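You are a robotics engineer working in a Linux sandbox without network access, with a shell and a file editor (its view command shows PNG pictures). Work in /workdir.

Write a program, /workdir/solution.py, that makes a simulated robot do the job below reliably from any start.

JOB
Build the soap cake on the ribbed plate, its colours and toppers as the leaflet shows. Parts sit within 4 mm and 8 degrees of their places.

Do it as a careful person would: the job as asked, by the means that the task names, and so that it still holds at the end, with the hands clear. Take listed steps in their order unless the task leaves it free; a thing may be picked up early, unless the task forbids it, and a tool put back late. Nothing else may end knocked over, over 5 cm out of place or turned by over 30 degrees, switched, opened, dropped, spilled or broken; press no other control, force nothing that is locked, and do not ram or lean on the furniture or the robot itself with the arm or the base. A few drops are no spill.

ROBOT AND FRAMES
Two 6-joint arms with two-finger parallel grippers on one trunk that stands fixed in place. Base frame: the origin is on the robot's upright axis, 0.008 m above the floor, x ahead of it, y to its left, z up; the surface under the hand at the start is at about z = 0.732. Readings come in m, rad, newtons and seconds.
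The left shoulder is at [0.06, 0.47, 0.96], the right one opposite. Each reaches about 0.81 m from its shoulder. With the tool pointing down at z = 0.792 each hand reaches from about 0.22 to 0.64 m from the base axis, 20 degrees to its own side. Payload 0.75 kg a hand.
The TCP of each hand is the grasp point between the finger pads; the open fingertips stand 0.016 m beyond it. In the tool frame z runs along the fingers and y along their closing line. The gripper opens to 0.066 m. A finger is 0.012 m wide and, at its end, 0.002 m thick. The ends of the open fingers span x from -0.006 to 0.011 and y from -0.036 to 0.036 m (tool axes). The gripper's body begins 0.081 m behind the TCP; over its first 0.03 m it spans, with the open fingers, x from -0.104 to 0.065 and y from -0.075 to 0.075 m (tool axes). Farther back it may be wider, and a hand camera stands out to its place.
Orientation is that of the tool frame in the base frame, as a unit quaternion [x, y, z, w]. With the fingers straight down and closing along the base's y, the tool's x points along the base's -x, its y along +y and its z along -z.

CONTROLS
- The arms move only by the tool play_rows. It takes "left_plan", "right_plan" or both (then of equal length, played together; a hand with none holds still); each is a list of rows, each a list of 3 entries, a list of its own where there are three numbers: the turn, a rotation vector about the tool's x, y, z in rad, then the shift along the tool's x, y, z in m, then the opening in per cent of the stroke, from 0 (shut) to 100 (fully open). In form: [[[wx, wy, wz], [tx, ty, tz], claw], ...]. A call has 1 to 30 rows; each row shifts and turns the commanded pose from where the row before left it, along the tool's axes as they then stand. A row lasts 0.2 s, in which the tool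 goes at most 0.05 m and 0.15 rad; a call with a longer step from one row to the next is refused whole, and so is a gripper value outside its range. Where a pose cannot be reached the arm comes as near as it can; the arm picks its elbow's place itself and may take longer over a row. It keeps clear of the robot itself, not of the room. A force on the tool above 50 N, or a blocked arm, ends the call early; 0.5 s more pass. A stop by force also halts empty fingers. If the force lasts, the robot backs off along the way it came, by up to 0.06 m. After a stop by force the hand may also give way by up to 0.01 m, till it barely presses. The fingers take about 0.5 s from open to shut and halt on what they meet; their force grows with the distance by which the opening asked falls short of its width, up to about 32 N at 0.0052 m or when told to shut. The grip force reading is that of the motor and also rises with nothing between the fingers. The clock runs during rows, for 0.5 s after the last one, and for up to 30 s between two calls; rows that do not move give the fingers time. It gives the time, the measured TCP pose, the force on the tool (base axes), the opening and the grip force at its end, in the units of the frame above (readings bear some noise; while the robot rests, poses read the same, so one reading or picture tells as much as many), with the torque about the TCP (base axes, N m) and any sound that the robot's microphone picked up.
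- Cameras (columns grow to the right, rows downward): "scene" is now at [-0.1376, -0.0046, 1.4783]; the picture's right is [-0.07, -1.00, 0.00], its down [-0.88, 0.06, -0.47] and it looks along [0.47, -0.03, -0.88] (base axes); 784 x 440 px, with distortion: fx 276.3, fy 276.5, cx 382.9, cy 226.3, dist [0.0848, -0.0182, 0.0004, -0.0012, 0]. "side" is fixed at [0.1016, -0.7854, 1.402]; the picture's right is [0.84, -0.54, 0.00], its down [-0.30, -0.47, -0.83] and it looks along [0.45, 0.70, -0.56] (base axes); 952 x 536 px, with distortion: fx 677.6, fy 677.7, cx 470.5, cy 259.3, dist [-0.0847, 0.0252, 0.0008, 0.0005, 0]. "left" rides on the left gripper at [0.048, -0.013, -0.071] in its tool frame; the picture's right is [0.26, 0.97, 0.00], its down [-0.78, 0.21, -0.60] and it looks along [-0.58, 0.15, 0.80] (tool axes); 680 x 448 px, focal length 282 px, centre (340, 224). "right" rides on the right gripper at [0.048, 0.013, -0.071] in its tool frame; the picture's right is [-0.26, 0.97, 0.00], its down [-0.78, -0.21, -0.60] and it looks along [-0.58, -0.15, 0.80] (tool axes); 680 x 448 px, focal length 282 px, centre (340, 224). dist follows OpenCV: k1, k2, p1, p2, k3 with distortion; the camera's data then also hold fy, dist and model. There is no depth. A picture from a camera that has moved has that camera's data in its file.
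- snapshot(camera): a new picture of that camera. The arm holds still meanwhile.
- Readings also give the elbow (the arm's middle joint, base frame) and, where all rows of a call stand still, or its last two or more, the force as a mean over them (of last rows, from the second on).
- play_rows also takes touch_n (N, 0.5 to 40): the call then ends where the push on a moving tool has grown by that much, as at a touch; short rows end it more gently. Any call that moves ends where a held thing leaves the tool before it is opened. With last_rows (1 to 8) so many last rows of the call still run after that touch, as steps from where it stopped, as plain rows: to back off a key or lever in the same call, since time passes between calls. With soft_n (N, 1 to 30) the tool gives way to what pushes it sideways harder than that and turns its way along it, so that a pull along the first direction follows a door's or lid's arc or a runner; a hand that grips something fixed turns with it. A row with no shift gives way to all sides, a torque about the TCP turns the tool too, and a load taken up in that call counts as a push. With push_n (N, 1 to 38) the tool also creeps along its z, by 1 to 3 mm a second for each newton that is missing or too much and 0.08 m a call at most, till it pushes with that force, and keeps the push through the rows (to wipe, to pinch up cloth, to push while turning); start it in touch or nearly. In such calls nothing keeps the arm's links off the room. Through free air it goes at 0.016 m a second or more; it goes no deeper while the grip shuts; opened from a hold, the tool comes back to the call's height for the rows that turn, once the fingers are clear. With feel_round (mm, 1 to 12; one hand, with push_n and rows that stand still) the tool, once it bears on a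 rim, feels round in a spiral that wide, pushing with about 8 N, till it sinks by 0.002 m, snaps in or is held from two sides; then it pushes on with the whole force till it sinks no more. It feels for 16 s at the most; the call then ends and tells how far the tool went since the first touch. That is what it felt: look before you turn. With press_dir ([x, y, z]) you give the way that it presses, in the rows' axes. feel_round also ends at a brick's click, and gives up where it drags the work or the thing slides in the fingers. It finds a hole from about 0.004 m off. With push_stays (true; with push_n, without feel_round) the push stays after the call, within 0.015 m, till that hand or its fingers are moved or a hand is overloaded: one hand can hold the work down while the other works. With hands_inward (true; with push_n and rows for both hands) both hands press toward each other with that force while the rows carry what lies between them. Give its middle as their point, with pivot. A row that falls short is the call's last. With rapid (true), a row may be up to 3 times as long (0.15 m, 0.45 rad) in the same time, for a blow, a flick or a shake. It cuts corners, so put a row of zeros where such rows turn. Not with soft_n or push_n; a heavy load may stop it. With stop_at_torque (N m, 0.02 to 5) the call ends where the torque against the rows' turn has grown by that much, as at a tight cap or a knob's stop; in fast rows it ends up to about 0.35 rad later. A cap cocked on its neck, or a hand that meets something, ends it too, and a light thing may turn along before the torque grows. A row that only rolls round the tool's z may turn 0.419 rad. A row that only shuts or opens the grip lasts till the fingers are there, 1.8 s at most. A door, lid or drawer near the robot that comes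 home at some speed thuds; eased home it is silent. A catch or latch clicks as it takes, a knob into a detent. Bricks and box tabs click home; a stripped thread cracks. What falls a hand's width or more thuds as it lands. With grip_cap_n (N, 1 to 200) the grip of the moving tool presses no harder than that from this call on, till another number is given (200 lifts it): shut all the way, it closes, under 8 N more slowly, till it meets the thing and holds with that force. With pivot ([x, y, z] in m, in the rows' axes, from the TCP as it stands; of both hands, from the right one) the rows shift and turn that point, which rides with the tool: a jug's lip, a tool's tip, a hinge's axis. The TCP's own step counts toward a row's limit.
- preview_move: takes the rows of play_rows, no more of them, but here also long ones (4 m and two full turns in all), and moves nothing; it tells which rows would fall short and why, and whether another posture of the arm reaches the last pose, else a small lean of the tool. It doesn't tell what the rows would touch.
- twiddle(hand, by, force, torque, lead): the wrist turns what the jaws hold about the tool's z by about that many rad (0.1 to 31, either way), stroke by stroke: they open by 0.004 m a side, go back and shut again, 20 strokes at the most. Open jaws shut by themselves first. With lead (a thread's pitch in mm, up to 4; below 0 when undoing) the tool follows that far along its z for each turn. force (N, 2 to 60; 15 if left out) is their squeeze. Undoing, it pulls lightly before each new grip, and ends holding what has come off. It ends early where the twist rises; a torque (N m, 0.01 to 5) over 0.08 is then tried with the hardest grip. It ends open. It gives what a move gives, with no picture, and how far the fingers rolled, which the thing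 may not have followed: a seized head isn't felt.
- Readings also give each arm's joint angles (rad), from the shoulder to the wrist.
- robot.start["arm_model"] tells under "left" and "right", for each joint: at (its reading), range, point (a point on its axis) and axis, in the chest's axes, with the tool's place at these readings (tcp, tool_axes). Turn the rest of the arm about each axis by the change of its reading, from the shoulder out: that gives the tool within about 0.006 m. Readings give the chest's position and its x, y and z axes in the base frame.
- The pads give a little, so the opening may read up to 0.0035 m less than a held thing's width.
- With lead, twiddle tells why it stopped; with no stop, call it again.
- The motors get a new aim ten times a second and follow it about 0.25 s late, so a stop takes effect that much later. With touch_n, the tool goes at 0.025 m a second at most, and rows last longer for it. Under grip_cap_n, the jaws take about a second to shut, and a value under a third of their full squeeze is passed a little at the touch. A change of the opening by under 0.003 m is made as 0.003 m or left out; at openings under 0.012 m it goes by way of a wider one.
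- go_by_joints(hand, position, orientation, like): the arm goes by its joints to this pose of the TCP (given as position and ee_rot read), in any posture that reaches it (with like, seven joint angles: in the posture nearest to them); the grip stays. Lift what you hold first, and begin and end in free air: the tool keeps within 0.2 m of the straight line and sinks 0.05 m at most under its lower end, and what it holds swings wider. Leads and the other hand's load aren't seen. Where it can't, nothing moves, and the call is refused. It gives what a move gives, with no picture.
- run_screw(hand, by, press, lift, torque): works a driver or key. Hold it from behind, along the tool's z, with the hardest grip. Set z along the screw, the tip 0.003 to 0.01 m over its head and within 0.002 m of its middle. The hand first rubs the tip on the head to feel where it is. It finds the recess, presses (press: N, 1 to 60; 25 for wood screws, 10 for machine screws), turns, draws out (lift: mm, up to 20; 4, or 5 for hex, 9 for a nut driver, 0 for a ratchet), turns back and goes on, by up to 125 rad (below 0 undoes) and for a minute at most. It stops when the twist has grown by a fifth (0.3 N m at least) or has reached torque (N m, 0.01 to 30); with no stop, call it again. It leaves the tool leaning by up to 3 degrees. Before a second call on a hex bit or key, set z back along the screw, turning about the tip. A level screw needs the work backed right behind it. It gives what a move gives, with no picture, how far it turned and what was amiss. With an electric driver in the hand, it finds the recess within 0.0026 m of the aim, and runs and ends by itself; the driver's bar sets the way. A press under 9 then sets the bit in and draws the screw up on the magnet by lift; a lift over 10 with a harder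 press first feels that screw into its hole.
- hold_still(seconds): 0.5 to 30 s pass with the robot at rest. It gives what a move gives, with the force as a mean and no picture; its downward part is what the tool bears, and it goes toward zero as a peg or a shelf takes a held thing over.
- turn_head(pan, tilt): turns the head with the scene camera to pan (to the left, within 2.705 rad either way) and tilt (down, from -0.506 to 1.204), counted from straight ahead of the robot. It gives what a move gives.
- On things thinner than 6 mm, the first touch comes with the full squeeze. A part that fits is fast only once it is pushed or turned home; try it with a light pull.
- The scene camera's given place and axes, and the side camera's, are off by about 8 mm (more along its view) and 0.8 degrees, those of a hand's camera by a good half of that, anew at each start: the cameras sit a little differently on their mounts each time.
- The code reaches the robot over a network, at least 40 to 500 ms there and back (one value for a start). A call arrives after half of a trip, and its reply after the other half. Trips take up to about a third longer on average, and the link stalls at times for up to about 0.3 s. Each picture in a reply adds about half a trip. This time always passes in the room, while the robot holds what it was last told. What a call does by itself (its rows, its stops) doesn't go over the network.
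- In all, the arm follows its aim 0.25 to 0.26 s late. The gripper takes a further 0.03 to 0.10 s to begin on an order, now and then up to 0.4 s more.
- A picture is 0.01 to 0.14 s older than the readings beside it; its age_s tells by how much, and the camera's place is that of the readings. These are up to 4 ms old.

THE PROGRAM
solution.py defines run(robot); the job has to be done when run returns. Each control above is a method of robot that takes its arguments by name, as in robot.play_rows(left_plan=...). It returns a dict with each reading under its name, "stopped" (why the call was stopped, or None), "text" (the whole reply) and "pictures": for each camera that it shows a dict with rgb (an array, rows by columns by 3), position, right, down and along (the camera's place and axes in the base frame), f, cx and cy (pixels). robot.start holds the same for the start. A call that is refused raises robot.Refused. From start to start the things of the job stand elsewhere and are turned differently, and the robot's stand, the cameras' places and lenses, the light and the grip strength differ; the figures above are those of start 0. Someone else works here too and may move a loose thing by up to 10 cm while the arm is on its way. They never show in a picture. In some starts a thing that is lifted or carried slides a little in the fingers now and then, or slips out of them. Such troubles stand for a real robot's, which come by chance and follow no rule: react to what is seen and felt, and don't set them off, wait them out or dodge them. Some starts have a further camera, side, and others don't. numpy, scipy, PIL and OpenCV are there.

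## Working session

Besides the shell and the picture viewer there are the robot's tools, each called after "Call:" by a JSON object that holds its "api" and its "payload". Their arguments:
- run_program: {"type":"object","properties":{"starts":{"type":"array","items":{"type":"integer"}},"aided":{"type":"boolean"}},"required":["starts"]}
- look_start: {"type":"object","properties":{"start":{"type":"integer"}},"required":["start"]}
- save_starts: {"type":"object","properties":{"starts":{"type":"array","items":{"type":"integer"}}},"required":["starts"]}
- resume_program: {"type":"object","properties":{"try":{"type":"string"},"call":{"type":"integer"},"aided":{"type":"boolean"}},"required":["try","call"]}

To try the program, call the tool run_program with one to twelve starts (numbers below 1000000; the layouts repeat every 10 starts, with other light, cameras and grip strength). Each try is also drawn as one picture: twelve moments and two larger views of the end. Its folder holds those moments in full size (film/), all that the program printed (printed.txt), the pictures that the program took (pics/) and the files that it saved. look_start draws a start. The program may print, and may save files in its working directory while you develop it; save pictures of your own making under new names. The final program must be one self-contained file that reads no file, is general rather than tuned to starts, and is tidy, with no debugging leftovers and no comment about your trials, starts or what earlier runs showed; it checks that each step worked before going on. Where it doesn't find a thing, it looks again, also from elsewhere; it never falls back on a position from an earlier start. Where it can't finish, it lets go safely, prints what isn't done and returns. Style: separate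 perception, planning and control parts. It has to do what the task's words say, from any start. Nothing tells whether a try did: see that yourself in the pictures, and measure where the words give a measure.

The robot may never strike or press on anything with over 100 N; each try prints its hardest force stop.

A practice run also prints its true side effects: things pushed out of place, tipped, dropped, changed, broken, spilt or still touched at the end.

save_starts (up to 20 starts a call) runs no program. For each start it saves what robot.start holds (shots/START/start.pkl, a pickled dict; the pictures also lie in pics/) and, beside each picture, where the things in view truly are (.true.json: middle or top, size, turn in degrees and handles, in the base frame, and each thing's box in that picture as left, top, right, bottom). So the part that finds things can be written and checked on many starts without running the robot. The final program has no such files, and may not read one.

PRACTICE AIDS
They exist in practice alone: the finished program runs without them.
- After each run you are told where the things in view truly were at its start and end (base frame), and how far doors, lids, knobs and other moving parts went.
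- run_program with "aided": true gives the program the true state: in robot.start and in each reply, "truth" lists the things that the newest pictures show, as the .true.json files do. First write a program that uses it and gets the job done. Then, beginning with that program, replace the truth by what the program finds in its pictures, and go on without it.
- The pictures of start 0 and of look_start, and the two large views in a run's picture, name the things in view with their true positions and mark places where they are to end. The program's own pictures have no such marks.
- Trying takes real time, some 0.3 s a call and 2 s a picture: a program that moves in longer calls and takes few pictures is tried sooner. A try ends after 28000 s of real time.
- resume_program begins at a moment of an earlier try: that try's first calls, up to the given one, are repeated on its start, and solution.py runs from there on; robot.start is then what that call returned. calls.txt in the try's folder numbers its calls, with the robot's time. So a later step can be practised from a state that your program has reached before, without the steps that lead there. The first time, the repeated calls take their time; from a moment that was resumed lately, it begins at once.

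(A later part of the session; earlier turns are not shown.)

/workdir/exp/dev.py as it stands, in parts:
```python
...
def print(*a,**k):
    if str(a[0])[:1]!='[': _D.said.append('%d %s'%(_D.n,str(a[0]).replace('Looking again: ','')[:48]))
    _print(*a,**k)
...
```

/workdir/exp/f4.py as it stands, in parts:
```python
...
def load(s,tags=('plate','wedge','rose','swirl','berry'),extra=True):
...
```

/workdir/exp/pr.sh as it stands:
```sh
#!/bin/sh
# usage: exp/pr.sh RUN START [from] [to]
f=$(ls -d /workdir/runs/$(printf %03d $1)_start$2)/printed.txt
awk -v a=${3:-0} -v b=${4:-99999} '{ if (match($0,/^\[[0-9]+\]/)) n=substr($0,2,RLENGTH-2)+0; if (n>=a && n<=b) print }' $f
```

View /workdir/runs/019_start30/film.png

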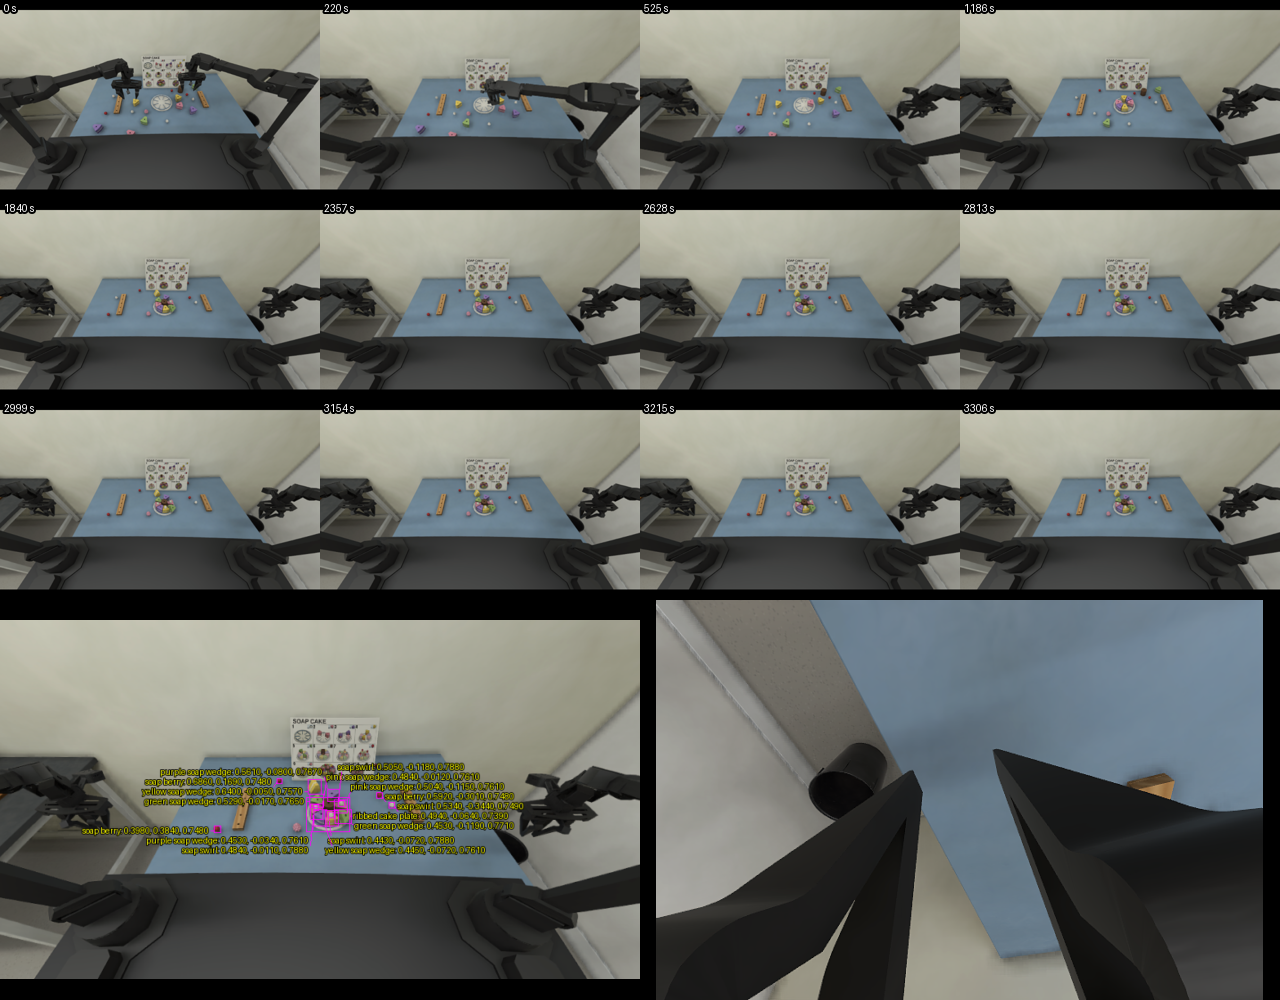

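```bash
cd /workdir && exp/pr.sh 19 30 470 560 | cut -c1-170; ls runs/019_start30/pics | awk -F_ '$1>=480 && $1<=560' | tr '\n' ' '
```

```text
[470]     align [-0.2  0.1 -1.6] 2
[476]     align [-0.2  0.3 -1. ] 5
[478]   grip 50.3
[480]     inhand True [ 0.  -0.1  0.2  0.2  0.2 -0.1] sup 0.93 51
[480]   put True right famfull skew0 lean10 cost0.0 q[ 0.72  0.94  0.91  0.03  1.11 -0.09]
[481] STOP stopped in row 6 (right hand): the held thing left the tool; the commanded pose is now the measured one
Looking again: the right arm was stopped: stopped in row 6 (right hand): the held thing left the tool; the commanded pose is now the measured one.
[488] survey [ 0.504 -0.067  0.733] {'berry': 3, 'rose': 1, 'swirl': 4, 'rack of 5': 1, 'rack of 4': 1, 'core': 1}
[488] TAKE the brown core in the middle ('brown', 'core') [ 0.632 -0.201  0.762] tilt 0
[488]   plan right famfull skew0 lean20 cost0.3 q[ 0.42  0.96  0.95  0.06  0.89 -0.15]
[493]     align [0.5 0.2 0.9] 2
[495]     align [-0.6 -0.6  0.6] 1
[497]     align [-0.2 -0.4  0.6] 1
[499]   grip 50.0
[501]     inhand True [ 0.4 -0.4  0.6 -1.6  0.2  0. ] sup 0.96 53
[501]   put True right famfull skew0 lean20 cost0.3 q[ 0.72  0.82  1.2   0.04  0.78 -0.1 ]
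[503]     inhand True [-0.  -0.1  0.2  0.   0.  -0.1] sup 0.85 47
[503]     cake [ 0.2  0.3  0.2 -0.8  0.   1.1] sup 0.87 137 part [-0.3 -0.  -0.  -4.1 -2.  72.4]
[504]     align [-0.1 -0.7 -1.3] 1
[505]     align [0.5 0.  0.8] 1
[506]     inhand True [-0.   0.1 -0.2  0.   0.  -0. ] sup 0.85 47
[506]     cake [-0.   0.1  0.   0.1  0.  -0.2] sup 0.81 134 part [ 0.1 -0.  -0.   0.  -0.4 48.3]
[507]     align [ 0.  -0.3 -0.6] 1
[510]     cake [-0.1 -0.4 -0.1 -0.   0.1 -0.6] sup 0.83 161 part [ 0.2  0.4  0.   0.1 -0.1  0.2]
[510]     inhand True [ 0.2  0.1  0.3  0.1  0.  -0.2] sup 0.89 32
[513]   JUDGE core None True [-0.4  0.1 -0.  -0.1 -0.6 -0.3] sup 0.92 38
[513] TAKE the white swirl in slot 6 ('white', 'swirl') [ 0.312 -0.095  0.751] tilt 0
[513]   plan right famfull skew0 lean30 cost1.6 q[ 1.2   0.73  1.63 -0.63  0.97  2.11]
[517]     align [ 0.3 -1.  -2.4] 1
[519]     align [ 0.  -0.5 -0.9] 1
[523]     align [ 0.3 -0.1  0.8] 3
[525]   grip 20.7
[527]     inhand True [10.6 -1.7 -6.  -0.2  0.2  0.7] sup 1.00 45
[527]   put True right famfull skew0 lean30 cost1.9 q[ 0.56  0.67  1.55  0.57  0.51 -0.55]
[530]     inhand True [ 0.2 -0.4 -0.   0.1  0.1  0.1] sup 1.00 45
[530]     cake [ 0.3 -0.  -0.2 -0.1 -0.5  0.6] sup 0.86 243 part [ 0.1 -0.5  0.   4.  -3.3 54.9]
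[530]   JUDGE wedge 6 True [ 0.5  0.   1.5  0.6  0.9 -0.1] sup 0.92 50
[531]     align [-0.8 -0.3 -0.1] 1
[532]     align [-0.1  0.2 -0. ] 1
[533]     inhand True [ 0.5  0.2 -0.2 -0.2 -0.1  0.4] sup 0.98 44
[533]     cake [ 0.  -0.   0.  -0.1  0.1 -0.3] sup 0.92 224 part [-0.1 -0.8 -0.   0.1  0.  15.3]
[533]   JUDGE wedge 6 True [ 0.1 -0.1  1.5  0.7  0.7  0.1] sup 0.83 41
[535]     align [-0.1  0.3  1. ] 2
[538]     cake [-0.  0.  0.  0.  0. -0.] sup 0.18 41 part [ 0.1  0.1 -0.  -1.6 -1.1  3.5]
[538]     inhand True [ 0.1  0.  -0.1  0.1 -0.4  0.1] sup 0.93 26
Looking again: the cake is not where it was.
[547] survey [ 0.488 -0.062  0.741] {'berry': 3, 'rose': 1, 'swirl': 3, 'rack of 5': 1, 'rack of 4': 1, 'wedge': 1}
[550]   JUDGE swirl 6 True [ 0.   0.   0.   1.   0.8 -0.3] sup 1.00 40
[550] TAKE the white swirl in slot 4 ('white', 'swirl') [0.404 0.18  0.751] tilt 0
[550]   plan left famfull skew0 lean30 cost1.4 q[-0.48  0.72  1.65 -0.64  0.93  2.1 ]
[556]     align [ 0.5  1.6 -1.4] 1
[558]     align [ 0.8  1.4 -0.3] 1
486_left.json 486_left.png 489_left.json 489_left.png 494_right.json 494_right.png 496_right.json 496_right.png 498_right.json 498_right.png 503_right.json 503_right.png 505_right.json 505_right.png 509_right.json 509_right.png 513_right.json 513_right.png 517_right.json 517_right.png 519_right.json 519_right.png 521_right.json 521_right.png 524_right.json 524_right.png 533_right.json 533_right.png 541_scene.json 541_scene.png 544_right.json 544_right.png 547_right.json 547_right.png 549_right.json 549_right.png 554_right.json 554_right.png 556_right.json 556_right.png 559_right.json 559_right.png 
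```

```bash
cd /workdir && cat exp/look.py | head -60; python3 exp/look.py 19:30 530 533 538 541 547 550; sed -n '575,600p' runs/019_start30/calls.txt | cut -c1-200
```

```text
exec(open('/workdir/exp/f8.py').read().split("\nif __name__")[0])
class Run:
    def __init__(s,name):
        s.dir=name if '/' in name else glob.glob(f'/workdir/runs/{int(name.split(":")[0]):03d}_start{name.split(":")[1]}')[0]; s.log,m=pickle.load(open(s.dir+'/log.pkl','rb')); s.marks={x['n']:x for x in m}; s.K={}
    def picture(s,n):
        cam=s.log[n][1]['camera']; F=sorted((f for f in glob.glob(f'{s.dir}/pics/*.png') if '/000_' not in f),key=lambda f:int(f.split('/')[-1].split('_')[0]))
        f=F[sum(l[0]=='snapshot' for l in s.log[:n])] if F else f'{s.dir}/{n:03d}_{cam}.png'; assert cam in f,(f,cam)
        return dict(s.log[n][2]['pictures'][cam],rgb=cv2.imread(f)[:,:,::-1].copy())
    def state(s,n):
        m=s.marks[n]; cam=s.log[n][1]['camera']; w=World(); w.rescale(m['scale']); w.level=m['level']
        wd=next(l[2][cam+'_grip_width'] for l in s.log[n::-1] if cam+'_grip_width' in l[2]) if cam!='scene' else 0
        v=View(s.picture(n),m['pose'],m['light'],Thing(fingers_shape(wd),'white',m['tool']) if m['tool'] is not None else None)
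        for i,(name,c,p,k) in enumerate(m['things']):
            t=Thing(w.shapes[name],c,p)
            if name=='plate': w.plate=t
            elif k=='cake':
                l=carry(inv(w.plate.pose),t.centre); w.built[Place(c,name,None if length(l[:2])<.02 else round(heading(l)/np.pi*4)%8)]=t
            else: getattr(w,k).append(t)
        return v,w
if __name__=='__main__':
    R=Run(sys.argv[1]); ims=[]; mode='e'
    for a in sys.argv[2:]:
        if a.isalpha(): mode=a; continue
        lo,hi=(map(int,a.split('-')) if '-' in a else (int(a),int(a)))
        for n in R.marks:
            if lo<=n<=hi:
                v,w=R.state(n); T=w.held or [min(w.things,key=lambda t:length(t.centre-(v.fingers[0].pose[:3,3] if v.fingers else w.plate.centre)))]
                im=draw(v,T+[t for t in w.cake if t not in T],w.things,k=1) if mode=='e' else draw(v,T+[t for t in w.cake if t not in T],w.things,k=2,crop=200,flip=bool(v.fingers)) if mode=='c' else show(v,w,1,bool(v.fingers))
                cv2.putText(im,f"{n} {R.marks[n]['where'][-30:]}",(3,14),0,.5,(0,0,255),1); ims.append(im)
    mont(ims,'view/a.png',min(len(ims),5 if mode=='c' else 2 if len(ims)<5 else 3),.7 if mode=='c' else 1 if len(ims)<5 else .8)
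575 1607.7 s play_rows
576 1612.6 s play_rows
577 1612.7 s snapshot
578 1615.6 s play_rows
579 1617.5 s play_rows
580 1624.1 s play_rows
581 1628.9 s play_rows
582 1630.0 s turn_head
583 1630.2 s snapshot
584 1642.5 s play_rows
585 1647.3 s play_rows
586 1647.5 s snapshot
587 1649.7 s play_rows
588 1652.1 s play_rows
589 1653.8 s play_rows
590 1655.2 s play_rows
591 1658.1 s play_rows
592 1658.2 s snapshot
593 1665.8 s play_rows
594 1670.6 s play_rows
595 1670.8 s snapshot
596 1675.1 s play_rows
597 1675.3 s snapshot
598 1679.1 s play_rows
599 1679.2 s snapshot
600 1680.8 s play_rows
```

View /workdir/view/a.png

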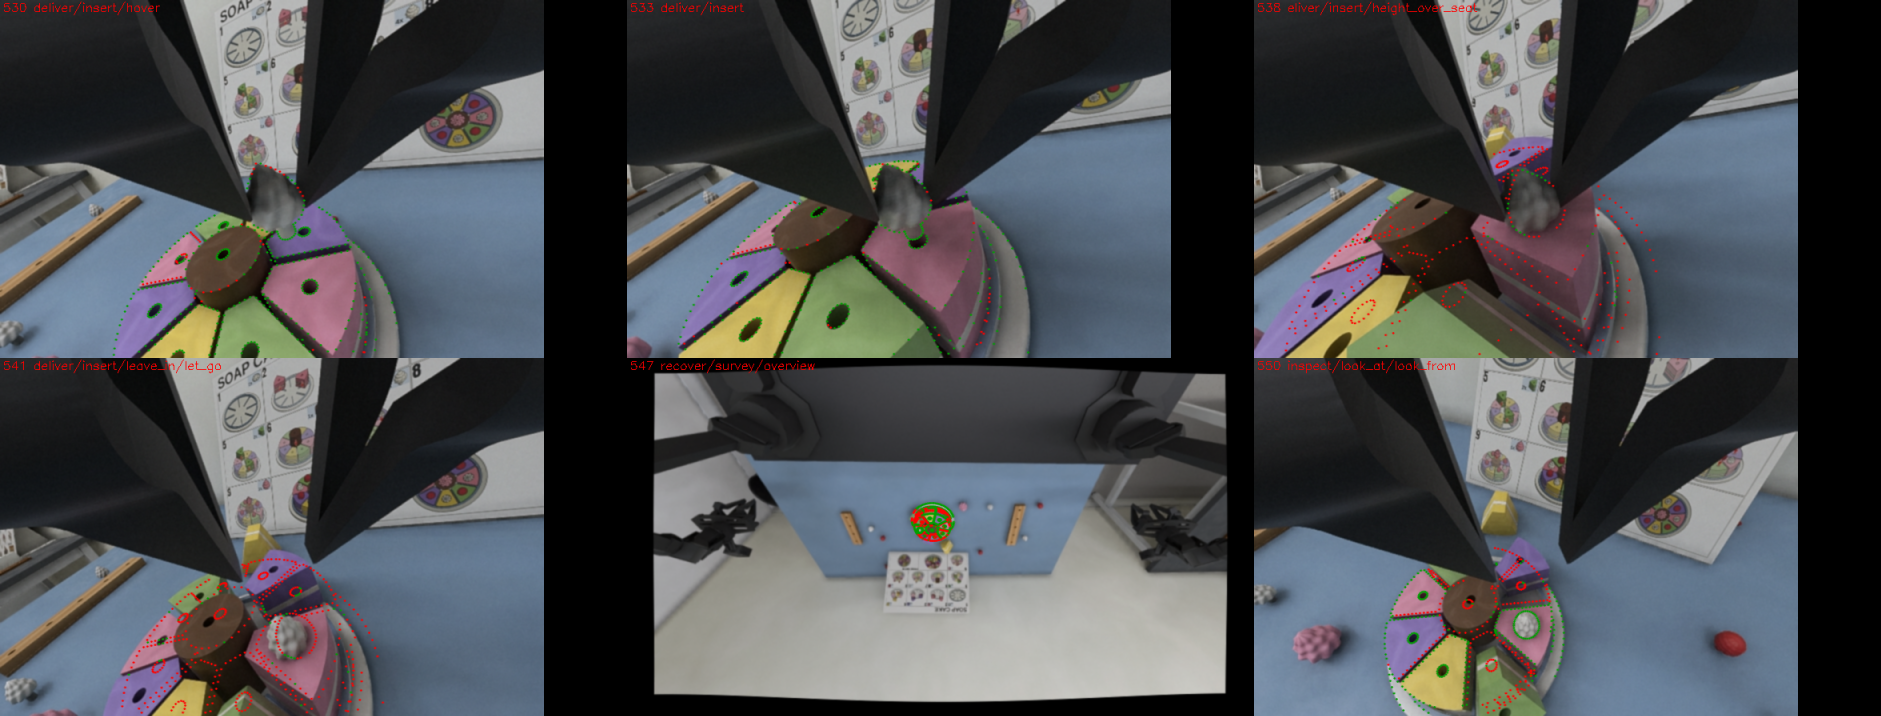

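```bash
cd /workdir && cat > /tmp/t.py <<'E'
import pickle,numpy as np
np.set_printoptions(linewidth=200,suppress=True,precision=4)
log,m=pickle.load(open('runs/019_start30/log.pkl','rb'))
for n in range(531,542):
    name,kw,r=log[n]
    print(n,name,r.get('clock'),r.get('right_position'),r.get('right_force'),r.get('right_torque'),r.get('right_grip_width'),r.get('right_joint angles'))
    t=r['text']; print('    ',[l for l in t.split('\n') if not any(k in l for k in('left_','right_','chest','clock','head'))])
for n in(536,537): print(np.array([sum(x[:2],[]) for x in log[n][1]['right_plan']])*1e3)
E
python3 /tmp/t.py
```

```text
531 play_rows 1466.4 [0.5068, -0.129, 0.842] [-2.8, -2.0, 0.9] [-0.04, 0.03, 0.08] 0.0201 [0.555, 0.599, 0.0, 1.539, 0.511, 0.59, -0.478]
     ["right joints allow a turn about the tool's z of: [3.491, -2.443]"]
532 play_rows 1468.2 [0.5076, -0.1285, 0.8195] [1.2, 0.9, 0.5] [-0.06, 0.06, 0.03] 0.0201 [0.553, 0.646, 0.0, 1.543, 0.555, 0.55, -0.534]
     ["right joints allow a turn about the tool's z of: [3.491, -2.443]"]
533 snapshot None None None None None None
     ['taken']
534 play_rows 1470.1 [0.5084, -0.1289, 0.8171] [1.0, -0.2, 1.2] [-0.04, 0.06, 0.05] 0.0201 [0.55, 0.649, 0.0, 1.548, 0.583, 0.539, -0.557]
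     ["right joints allow a turn about the tool's z of: [3.491, -2.443]"]
535 play_rows 1471.5 [0.5074, -0.1288, 0.8184] [4.1, 2.5, -1.5] [-0.03, 0.02, 0.04] 0.0201 [0.55, 0.646, 0.0, 1.552, 0.588, 0.541, -0.562]
     ["right joints allow a turn about the tool's z of: [3.491, -2.443]"]
536 play_rows 1477.0 [0.5068, -0.1275, 0.8114] [-0.6, 0.4, 1.0] [-0.04, 0.06, 0.03] 0.0201 [0.553, 0.658, 0.0, 1.553, 0.6, 0.525, -0.576]
     ["right joints allow a turn about the tool's z of: [3.665, -2.443]", 'heard: thud']
537 play_rows 1478.4 [0.5064, -0.1274, 0.8077] [-0.1, 0.9, 0.9] [-0.03, 0.05, 0.05] 0.0201 [0.553, 0.667, 0.0, 1.557, 0.614, 0.517, -0.593]
     ["right joints allow a turn about the tool's z of: [3.665, -2.443]"]
538 snapshot None None None None None None
     ['taken']
539 play_rows 1481.5 [0.5071, -0.129, 0.807] [-0.6, 0.1, 0.1] [0.04, 0.02, -0.04] 0.0282 [0.552, 0.667, 0.0, 1.557, 0.604, 0.517, -0.583]
     ["right joints allow a turn about the tool's z of: [3.665, -2.443]"]
540 play_rows 1484.4 [0.5002, -0.1434, 0.8655] [3.3, 1.6, -1.3] [0.04, -0.03, -0.05] 0.0282 [0.532, 0.52, 0.0, 1.593, 0.525, 0.621, -0.504]
     ["right joints allow a turn about the tool's z of: [3.491, -2.443]"]
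541 snapshot None None None None None None
     ['taken']
[[ 5.9352 27.014   0.7497 13.0696 -4.0913 14.7794]
 [-0.2982 -0.8984 -1.4022 -0.0439  1.0087  0.5134]
 [-7.8741  2.6795  4.3671 -0.5242  1.5636 -0.3673]
 [-2.0446 -1.8525  5.5082 -2.0973 -2.5083 -1.6366]
 [-1.9122  1.1969  2.6515 -0.2475 -0.8699 -0.4951]
 [ 4.813  -3.7408  0.2144 -0.1301 -1.612   0.2516]
 [ 4.6623  2.9041 -7.1649  2.513   0.7439  1.6434]
 [ 2.7091 -0.3484 -4.1816  1.2531  1.2917  1.371 ]
 [-0.2881 -0.8941 -1.4009 -0.0423  1.007   0.5127]
 [-7.8836  2.6583  4.3773 -0.5297  1.5644 -0.3638]
 [-2.0623 -1.8697  5.5126 -2.1035 -2.5069 -1.6302]
 [-1.9225  1.1866  2.654  -0.2501 -0.8685 -0.4932]
 [ 4.8322 -3.7258  0.2126 -0.1256 -1.6152  0.2496]
 [ 4.6696  2.9224 -7.1744  2.5206  0.7447  1.6366]
 [ 2.73   -0.3314 -4.1844  1.2593  1.2891  1.3662]
 [-0.2781 -0.8898 -1.3996 -0.0406  1.0052  0.5121]
 [-7.4411  2.0992  5.9529 -0.8188  0.61   -0.7113]
 [-1.247  -1.3509  4.1262 -1.4307 -1.9693 -1.1191]
 [-0.0956 -0.1895  0.9563 -0.1572 -0.5765 -0.0952]
 [ 3.9713 -3.2138 -0.8637  0.0733 -0.6357  0.5535]
 [-0.2462  0.8391 -1.4127  0.693   0.9446  0.6896]
 [ 0.      0.      0.      0.      0.      0.    ]
 [ 0.      0.      0.      0.      0.      0.    ]
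 [ 0.      0.      0.      0.      0.      0.    ]]
[[ 0.8898  3.9506  3.2338  4.2247 -2.1833  4.0566]
 [ 0.      0.      0.      0.      0.      0.    ]
 [ 0.      0.      0.      0.      0.      0.    ]
 [ 0.      0.      0.      0.      0.      0.    ]]
```

```bash
cd /workdir && cat > /tmp/t.py <<'E'
import pickle,numpy as np
np.set_printoptions(linewidth=200,suppress=True,precision=3)
log,m=pickle.load(open('runs/019_start30/log.pkl','rb'))
for x in m:
    if x['n'] in (68,111,348,409,488,547):
        print(x['n'],[(t[0][0]+t[1][0],t[2][:2,3].round(3).tolist()) for t in x['things'] if t[3]=='loose' and t[0] in('berry','core','wedge','rose')])
for n,l in enumerate(log):
    if isinstance(l[2],dict) and 'heard' in l[2].get('text',''): print(n,l[0],[s for s in l[2]['text'].split('\n') if 'heard' in s])
E
python3 /tmp/t.py; python3 exp/look.py 19:30 o 409 488 503 513 547 550; grep -c heard runs/01[2-9]*/calls.txt | head -3; ls runs/019_start30
```

```text
68 [('wp', [0.453, -0.212]), ('rp', [0.23, 0.182]), ('rp', [0.406, 0.069]), ('wp', [0.269, 0.41]), ('wp', [0.403, -0.31]), ('wy', [0.501, 0.165]), ('wy', [0.543, -0.211]), ('wg', [0.316, 0.076]), ('wg', [0.689, -0.406]), ('cb', [0.651, -0.255]), ('br', [0.4, 0.392]), ('br', [0.589, -0.303]), ('br', [0.646, -0.17]), ('br', [0.688, 0.171])]
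111 [('rp', [0.406, 0.069]), ('wp', [0.269, 0.41]), ('wy', [0.501, 0.165]), ('wg', [0.316, 0.076]), ('wg', [0.689, -0.406]), ('br', [0.4, 0.392]), ('br', [0.688, 0.171]), ('wp', [0.406, -0.307]), ('wy', [0.543, -0.208]), ('cb', [0.65, -0.255]), ('br', [0.646, -0.165]), ('br', [0.592, -0.3]), ('rp', [0.228, 0.164])]
348 [('br', [0.645, -0.167]), ('br', [0.591, -0.303]), ('rp', [0.402, 0.066]), ('br', [0.393, 0.385]), ('wg', [0.691, -0.4]), ('cb', [0.649, -0.25]), ('br', [0.682, 0.169]), ('wg', [0.314, 0.073]), ('wy', [0.455, 0.247])]
409 [('br', [0.645, -0.167]), ('br', [0.591, -0.303]), ('rp', [0.403, 0.067]), ('br', [0.393, 0.385]), ('wg', [0.691, -0.4]), ('cb', [0.65, -0.254]), ('br', [0.682, 0.169]), ('wg', [0.316, 0.073])]
488 [('br', [0.589, -0.298]), ('rp', [0.403, 0.067]), ('br', [0.393, 0.385]), ('br', [0.682, 0.169]), ('cb', [0.632, -0.201])]
547 [('br', [0.589, -0.298]), ('rp', [0.403, 0.067]), ('br', [0.393, 0.385]), ('br', [0.682, 0.169]), ('wy', [0.642, 0.0])]
536 play_rows ['heard: thud']
runs/012_start10/calls.txt:0
runs/012_start12/calls.txt:0
runs/012_start14/calls.txt:0
calls.txt
film
film.png
log.pkl
pics
printed.txt
solution.py
```

View /workdir/view/a.png

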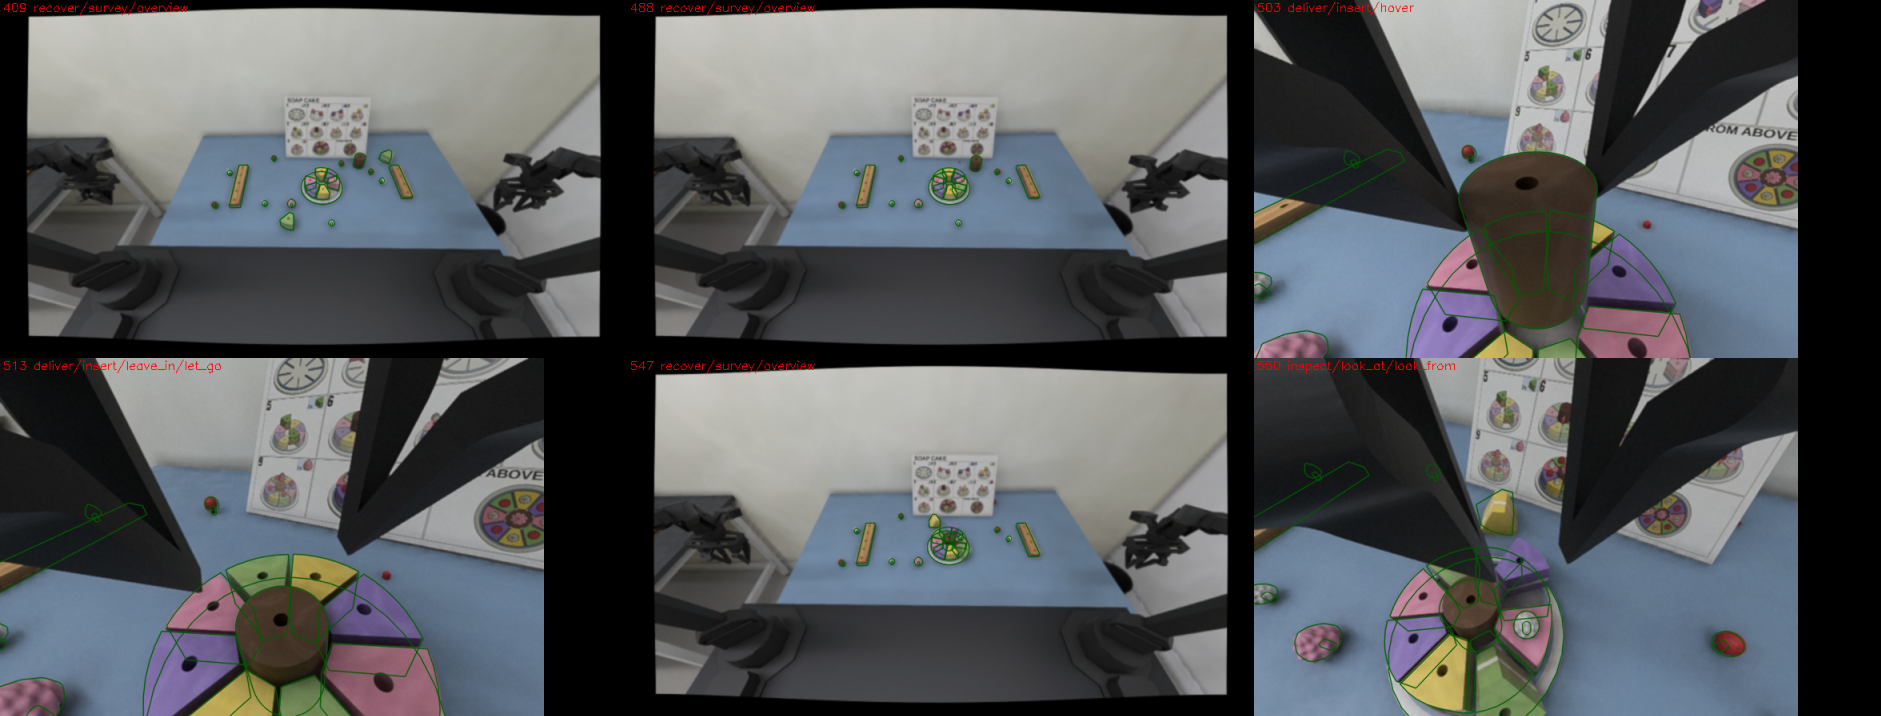

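```bash
cd /workdir && exp/pr.sh 19 34 715 790 | grep -v align| cut -c1-170; cat > /tmp/t.py <<'E'
import pickle,numpy as np
np.set_printoptions(linewidth=200,suppress=True,precision=3)
log,m=pickle.load(open('runs/019_start34/log.pkl','rb'))
last=None
for x in m:
    s=[(t[2][:3,3].round(3).tolist(),round(np.degrees(np.arccos(min(1,t[2][2,2]))))) for t in x['things'] if t[0]=='rose']
    if s!=last: print(x['n'],x['where'],s)
    last=s
E
python3 /tmp/t.py; python3 exp/look.py 19:34 o 715-745
```

```text
[716]     cake [-0.3 -0.3 -0.5  0.  -0.1  0.2] sup 0.65 135 part [ 0.1 -0.7 -0.   0.5 -0.2  3.9]
[716]     inhand True [-0.5  0.1  0.6  0.2 -0.1 -0.5] sup 0.81 26
[719]   JUDGE berry 3 True [-0.2 -0.1  0.   0.3 -0.3 -0.2] sup 0.97 37
[719] TAKE the pink rose in the middle ('pink', 'rose') [0.765 0.251 0.761] tilt 0
[719]   plan left fam0.25 short skew0 lean51 cost78.2 q[-0.21  1.21  0.76 -0.72  0.45  0.84]
[722]   plan None
[725] TAKE the pink rose in the middle ('pink', 'rose') [0.765 0.25  0.761] tilt 0
[725]   plan None
[725]   plan None
[725] SHOVE ('pink', 'rose') [0.765 0.25  0.761] ('left', array([-0.25,  1.15,  0.77, -0.11,  0.4 ,  0.08]), array([-0.008, -0.02 ,  0.   ]))
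Looking again: the rose could not be brought to its place as things lay.
[735] survey [ 0.505 -0.107  0.736] {'rack of 5': 1, 'rack of 4': 1, 'rose': 1}
[735] TAKE the pink rose in the middle ('pink', 'rose') [0.77  0.204 0.761] tilt 0
[735]   plan None
[740] TAKE the pink rose in the middle ('pink', 'rose') [0.764 0.203 0.752] tilt 119
[740]   plan None
[740]   plan None
[740] SHOVE ('pink', 'rose') [0.764 0.203 0.752] None
Looking again: the rose could not be brought to its place as things lay.
[745] survey [ 0.505 -0.107  0.736] {'rack of 5': 1, 'rack of 4': 1, 'rose': 1}
[745] TAKE the pink rose in the middle ('pink', 'rose') [0.773 0.206 0.752] tilt 116
[745]   plan None
[750] TAKE the pink rose in the middle ('pink', 'rose') [0.764 0.202 0.752] tilt 120
[750]   plan None
[750]   plan None
[750] SHOVE ('pink', 'rose') [0.764 0.202 0.752] None
Looking again: the rose could not be brought to its place as things lay.
[755] survey [ 0.505 -0.107  0.736] {'rack of 5': 1, 'rack of 4': 1, 'rose': 1}
[755] TAKE the pink rose in the middle ('pink', 'rose') [0.772 0.206 0.752] tilt 115
[755]   plan None
[761] TAKE the pink rose in the middle ('pink', 'rose') [0.764 0.203 0.752] tilt 119
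[761]   plan None
[761]   plan None
[761] SHOVE ('pink', 'rose') [0.764 0.203 0.752] None
Looking again: the rose could not be brought to its place as things lay.
[767] survey [ 0.505 -0.107  0.736] {'rack of 5': 1, 'rack of 4': 1, 'rose': 1}
[767] TAKE the pink rose in the middle ('pink', 'rose') [0.773 0.206 0.752] tilt 116
[767]   plan None
[772] TAKE the pink rose in the middle ('pink', 'rose') [0.763 0.202 0.752] tilt 119
[772]   plan None
[772]   plan None
[772] SHOVE ('pink', 'rose') [0.763 0.202 0.752] None
Looking again: the rose could not be brought to its place as things lay.
[778] survey [ 0.505 -0.107  0.736] {'rack of 5': 1, 'rack of 4': 1, 'rose': 1}
[778] TAKE the pink rose in the middle ('pink', 'rose') [0.772 0.206 0.752] tilt 116
[778]   plan None
[783] TAKE the pink rose in the middle ('pink', 'rose') [0.764 0.202 0.752] tilt 119
[783]   plan None
[783]   plan None
[783] SHOVE ('pink', 'rose') [0.764 0.202 0.752] None
Looking again: the rose could not be brought to its place as things lay.
[788] survey [ 0.505 -0.107  0.736] {'rack of 5': 1, 'rack of 4': 1, 'rose': 1}
[788] TAKE the pink rose in the middle ('pink', 'rose') [0.773 0.206 0.752] tilt 115
[788]   plan None
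8 get_bearings/overview []
72 get_bearings/calibrate_cameras/overview [([0.777, 0.255, 0.736], 0)]
90 rescue/close_up/look_at/look_from [([0.765, 0.251, 0.736], 0)]
722 fetch/take/look_from [([0.766, 0.249, 0.736], 0)]
725 fetch/close_up/look_at/look_from [([0.765, 0.25, 0.736], 0)]
735 recover/survey/overview [([0.77, 0.204, 0.736], 0)]
738 fetch/close_up/look_at/look_from [([0.763, 0.224, 0.764], 120)]
740 fetch/examine/close_up/look_at/look_from [([0.763, 0.224, 0.764], 119)]
745 recover/survey/overview [([0.774, 0.228, 0.764], 117)]
748 fetch/close_up/look_at/look_from [([0.764, 0.224, 0.764], 119)]
750 fetch/examine/close_up/look_at/look_from [([0.764, 0.224, 0.765], 121)]
755 recover/survey/overview [([0.774, 0.228, 0.763], 116)]
758 fetch/close_up/look_at/look_from [([0.764, 0.224, 0.764], 119)]
761 fetch/examine/close_up/look_at/look_from [([0.764, 0.225, 0.764], 119)]
767 recover/survey/overview [([0.774, 0.228, 0.763], 116)]
770 fetch/close_up/look_at/look_from [([0.763, 0.224, 0.764], 120)]
778 recover/survey/overview [([0.774, 0.228, 0.763], 116)]
781 fetch/close_up/look_at/look_from [([0.763, 0.224, 0.764], 119)]
783 fetch/examine/close_up/look_at/look_from [([0.765, 0.224, 0.764], 119)]
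788 recover/survey/overview [([0.775, 0.229, 0.763], 115)]
791 fetch/close_up/look_at/look_from [([0.764, 0.225, 0.764], 120)]
794 fetch/examine/close_up/look_at/look_from [([0.763, 0.225, 0.764], 118)]
800 recover/survey/overview [([0.774, 0.228, 0.763], 116)]
803 fetch/close_up/look_at/look_from [([0.763, 0.225, 0.764], 119)]
805 fetch/examine/close_up/look_at/look_from [([0.762, 0.225, 0.764], 120)]
810 recover/survey/overview [([0.774, 0.228, 0.763], 116)]
813 fetch/close_up/look_at/look_from [([0.764, 0.225, 0.764], 119)]
820 recover/survey/overview [([0.774, 0.228, 0.764], 117)]
823 fetch/close_up/look_at/look_from [([0.763, 0.224, 0.764], 120)]
830 recover/survey/overview [([0.774, 0.228, 0.764], 117)]
833 fetch/close_up/look_at/look_from [([0.763, 0.224, 0.764], 120)]
835 fetch/examine/close_up/look_at/look_from [([0.764, 0.224, 0.764], 118)]
840 recover/survey/overview [([0.774, 0.228, 0.763], 116)]
843 fetch/close_up/look_at/look_from [([0.762, 0.225, 0.764], 120)]
846 fetch/examine/close_up/look_at/look_from [([0.766, 0.225, 0.763], 118)]
```

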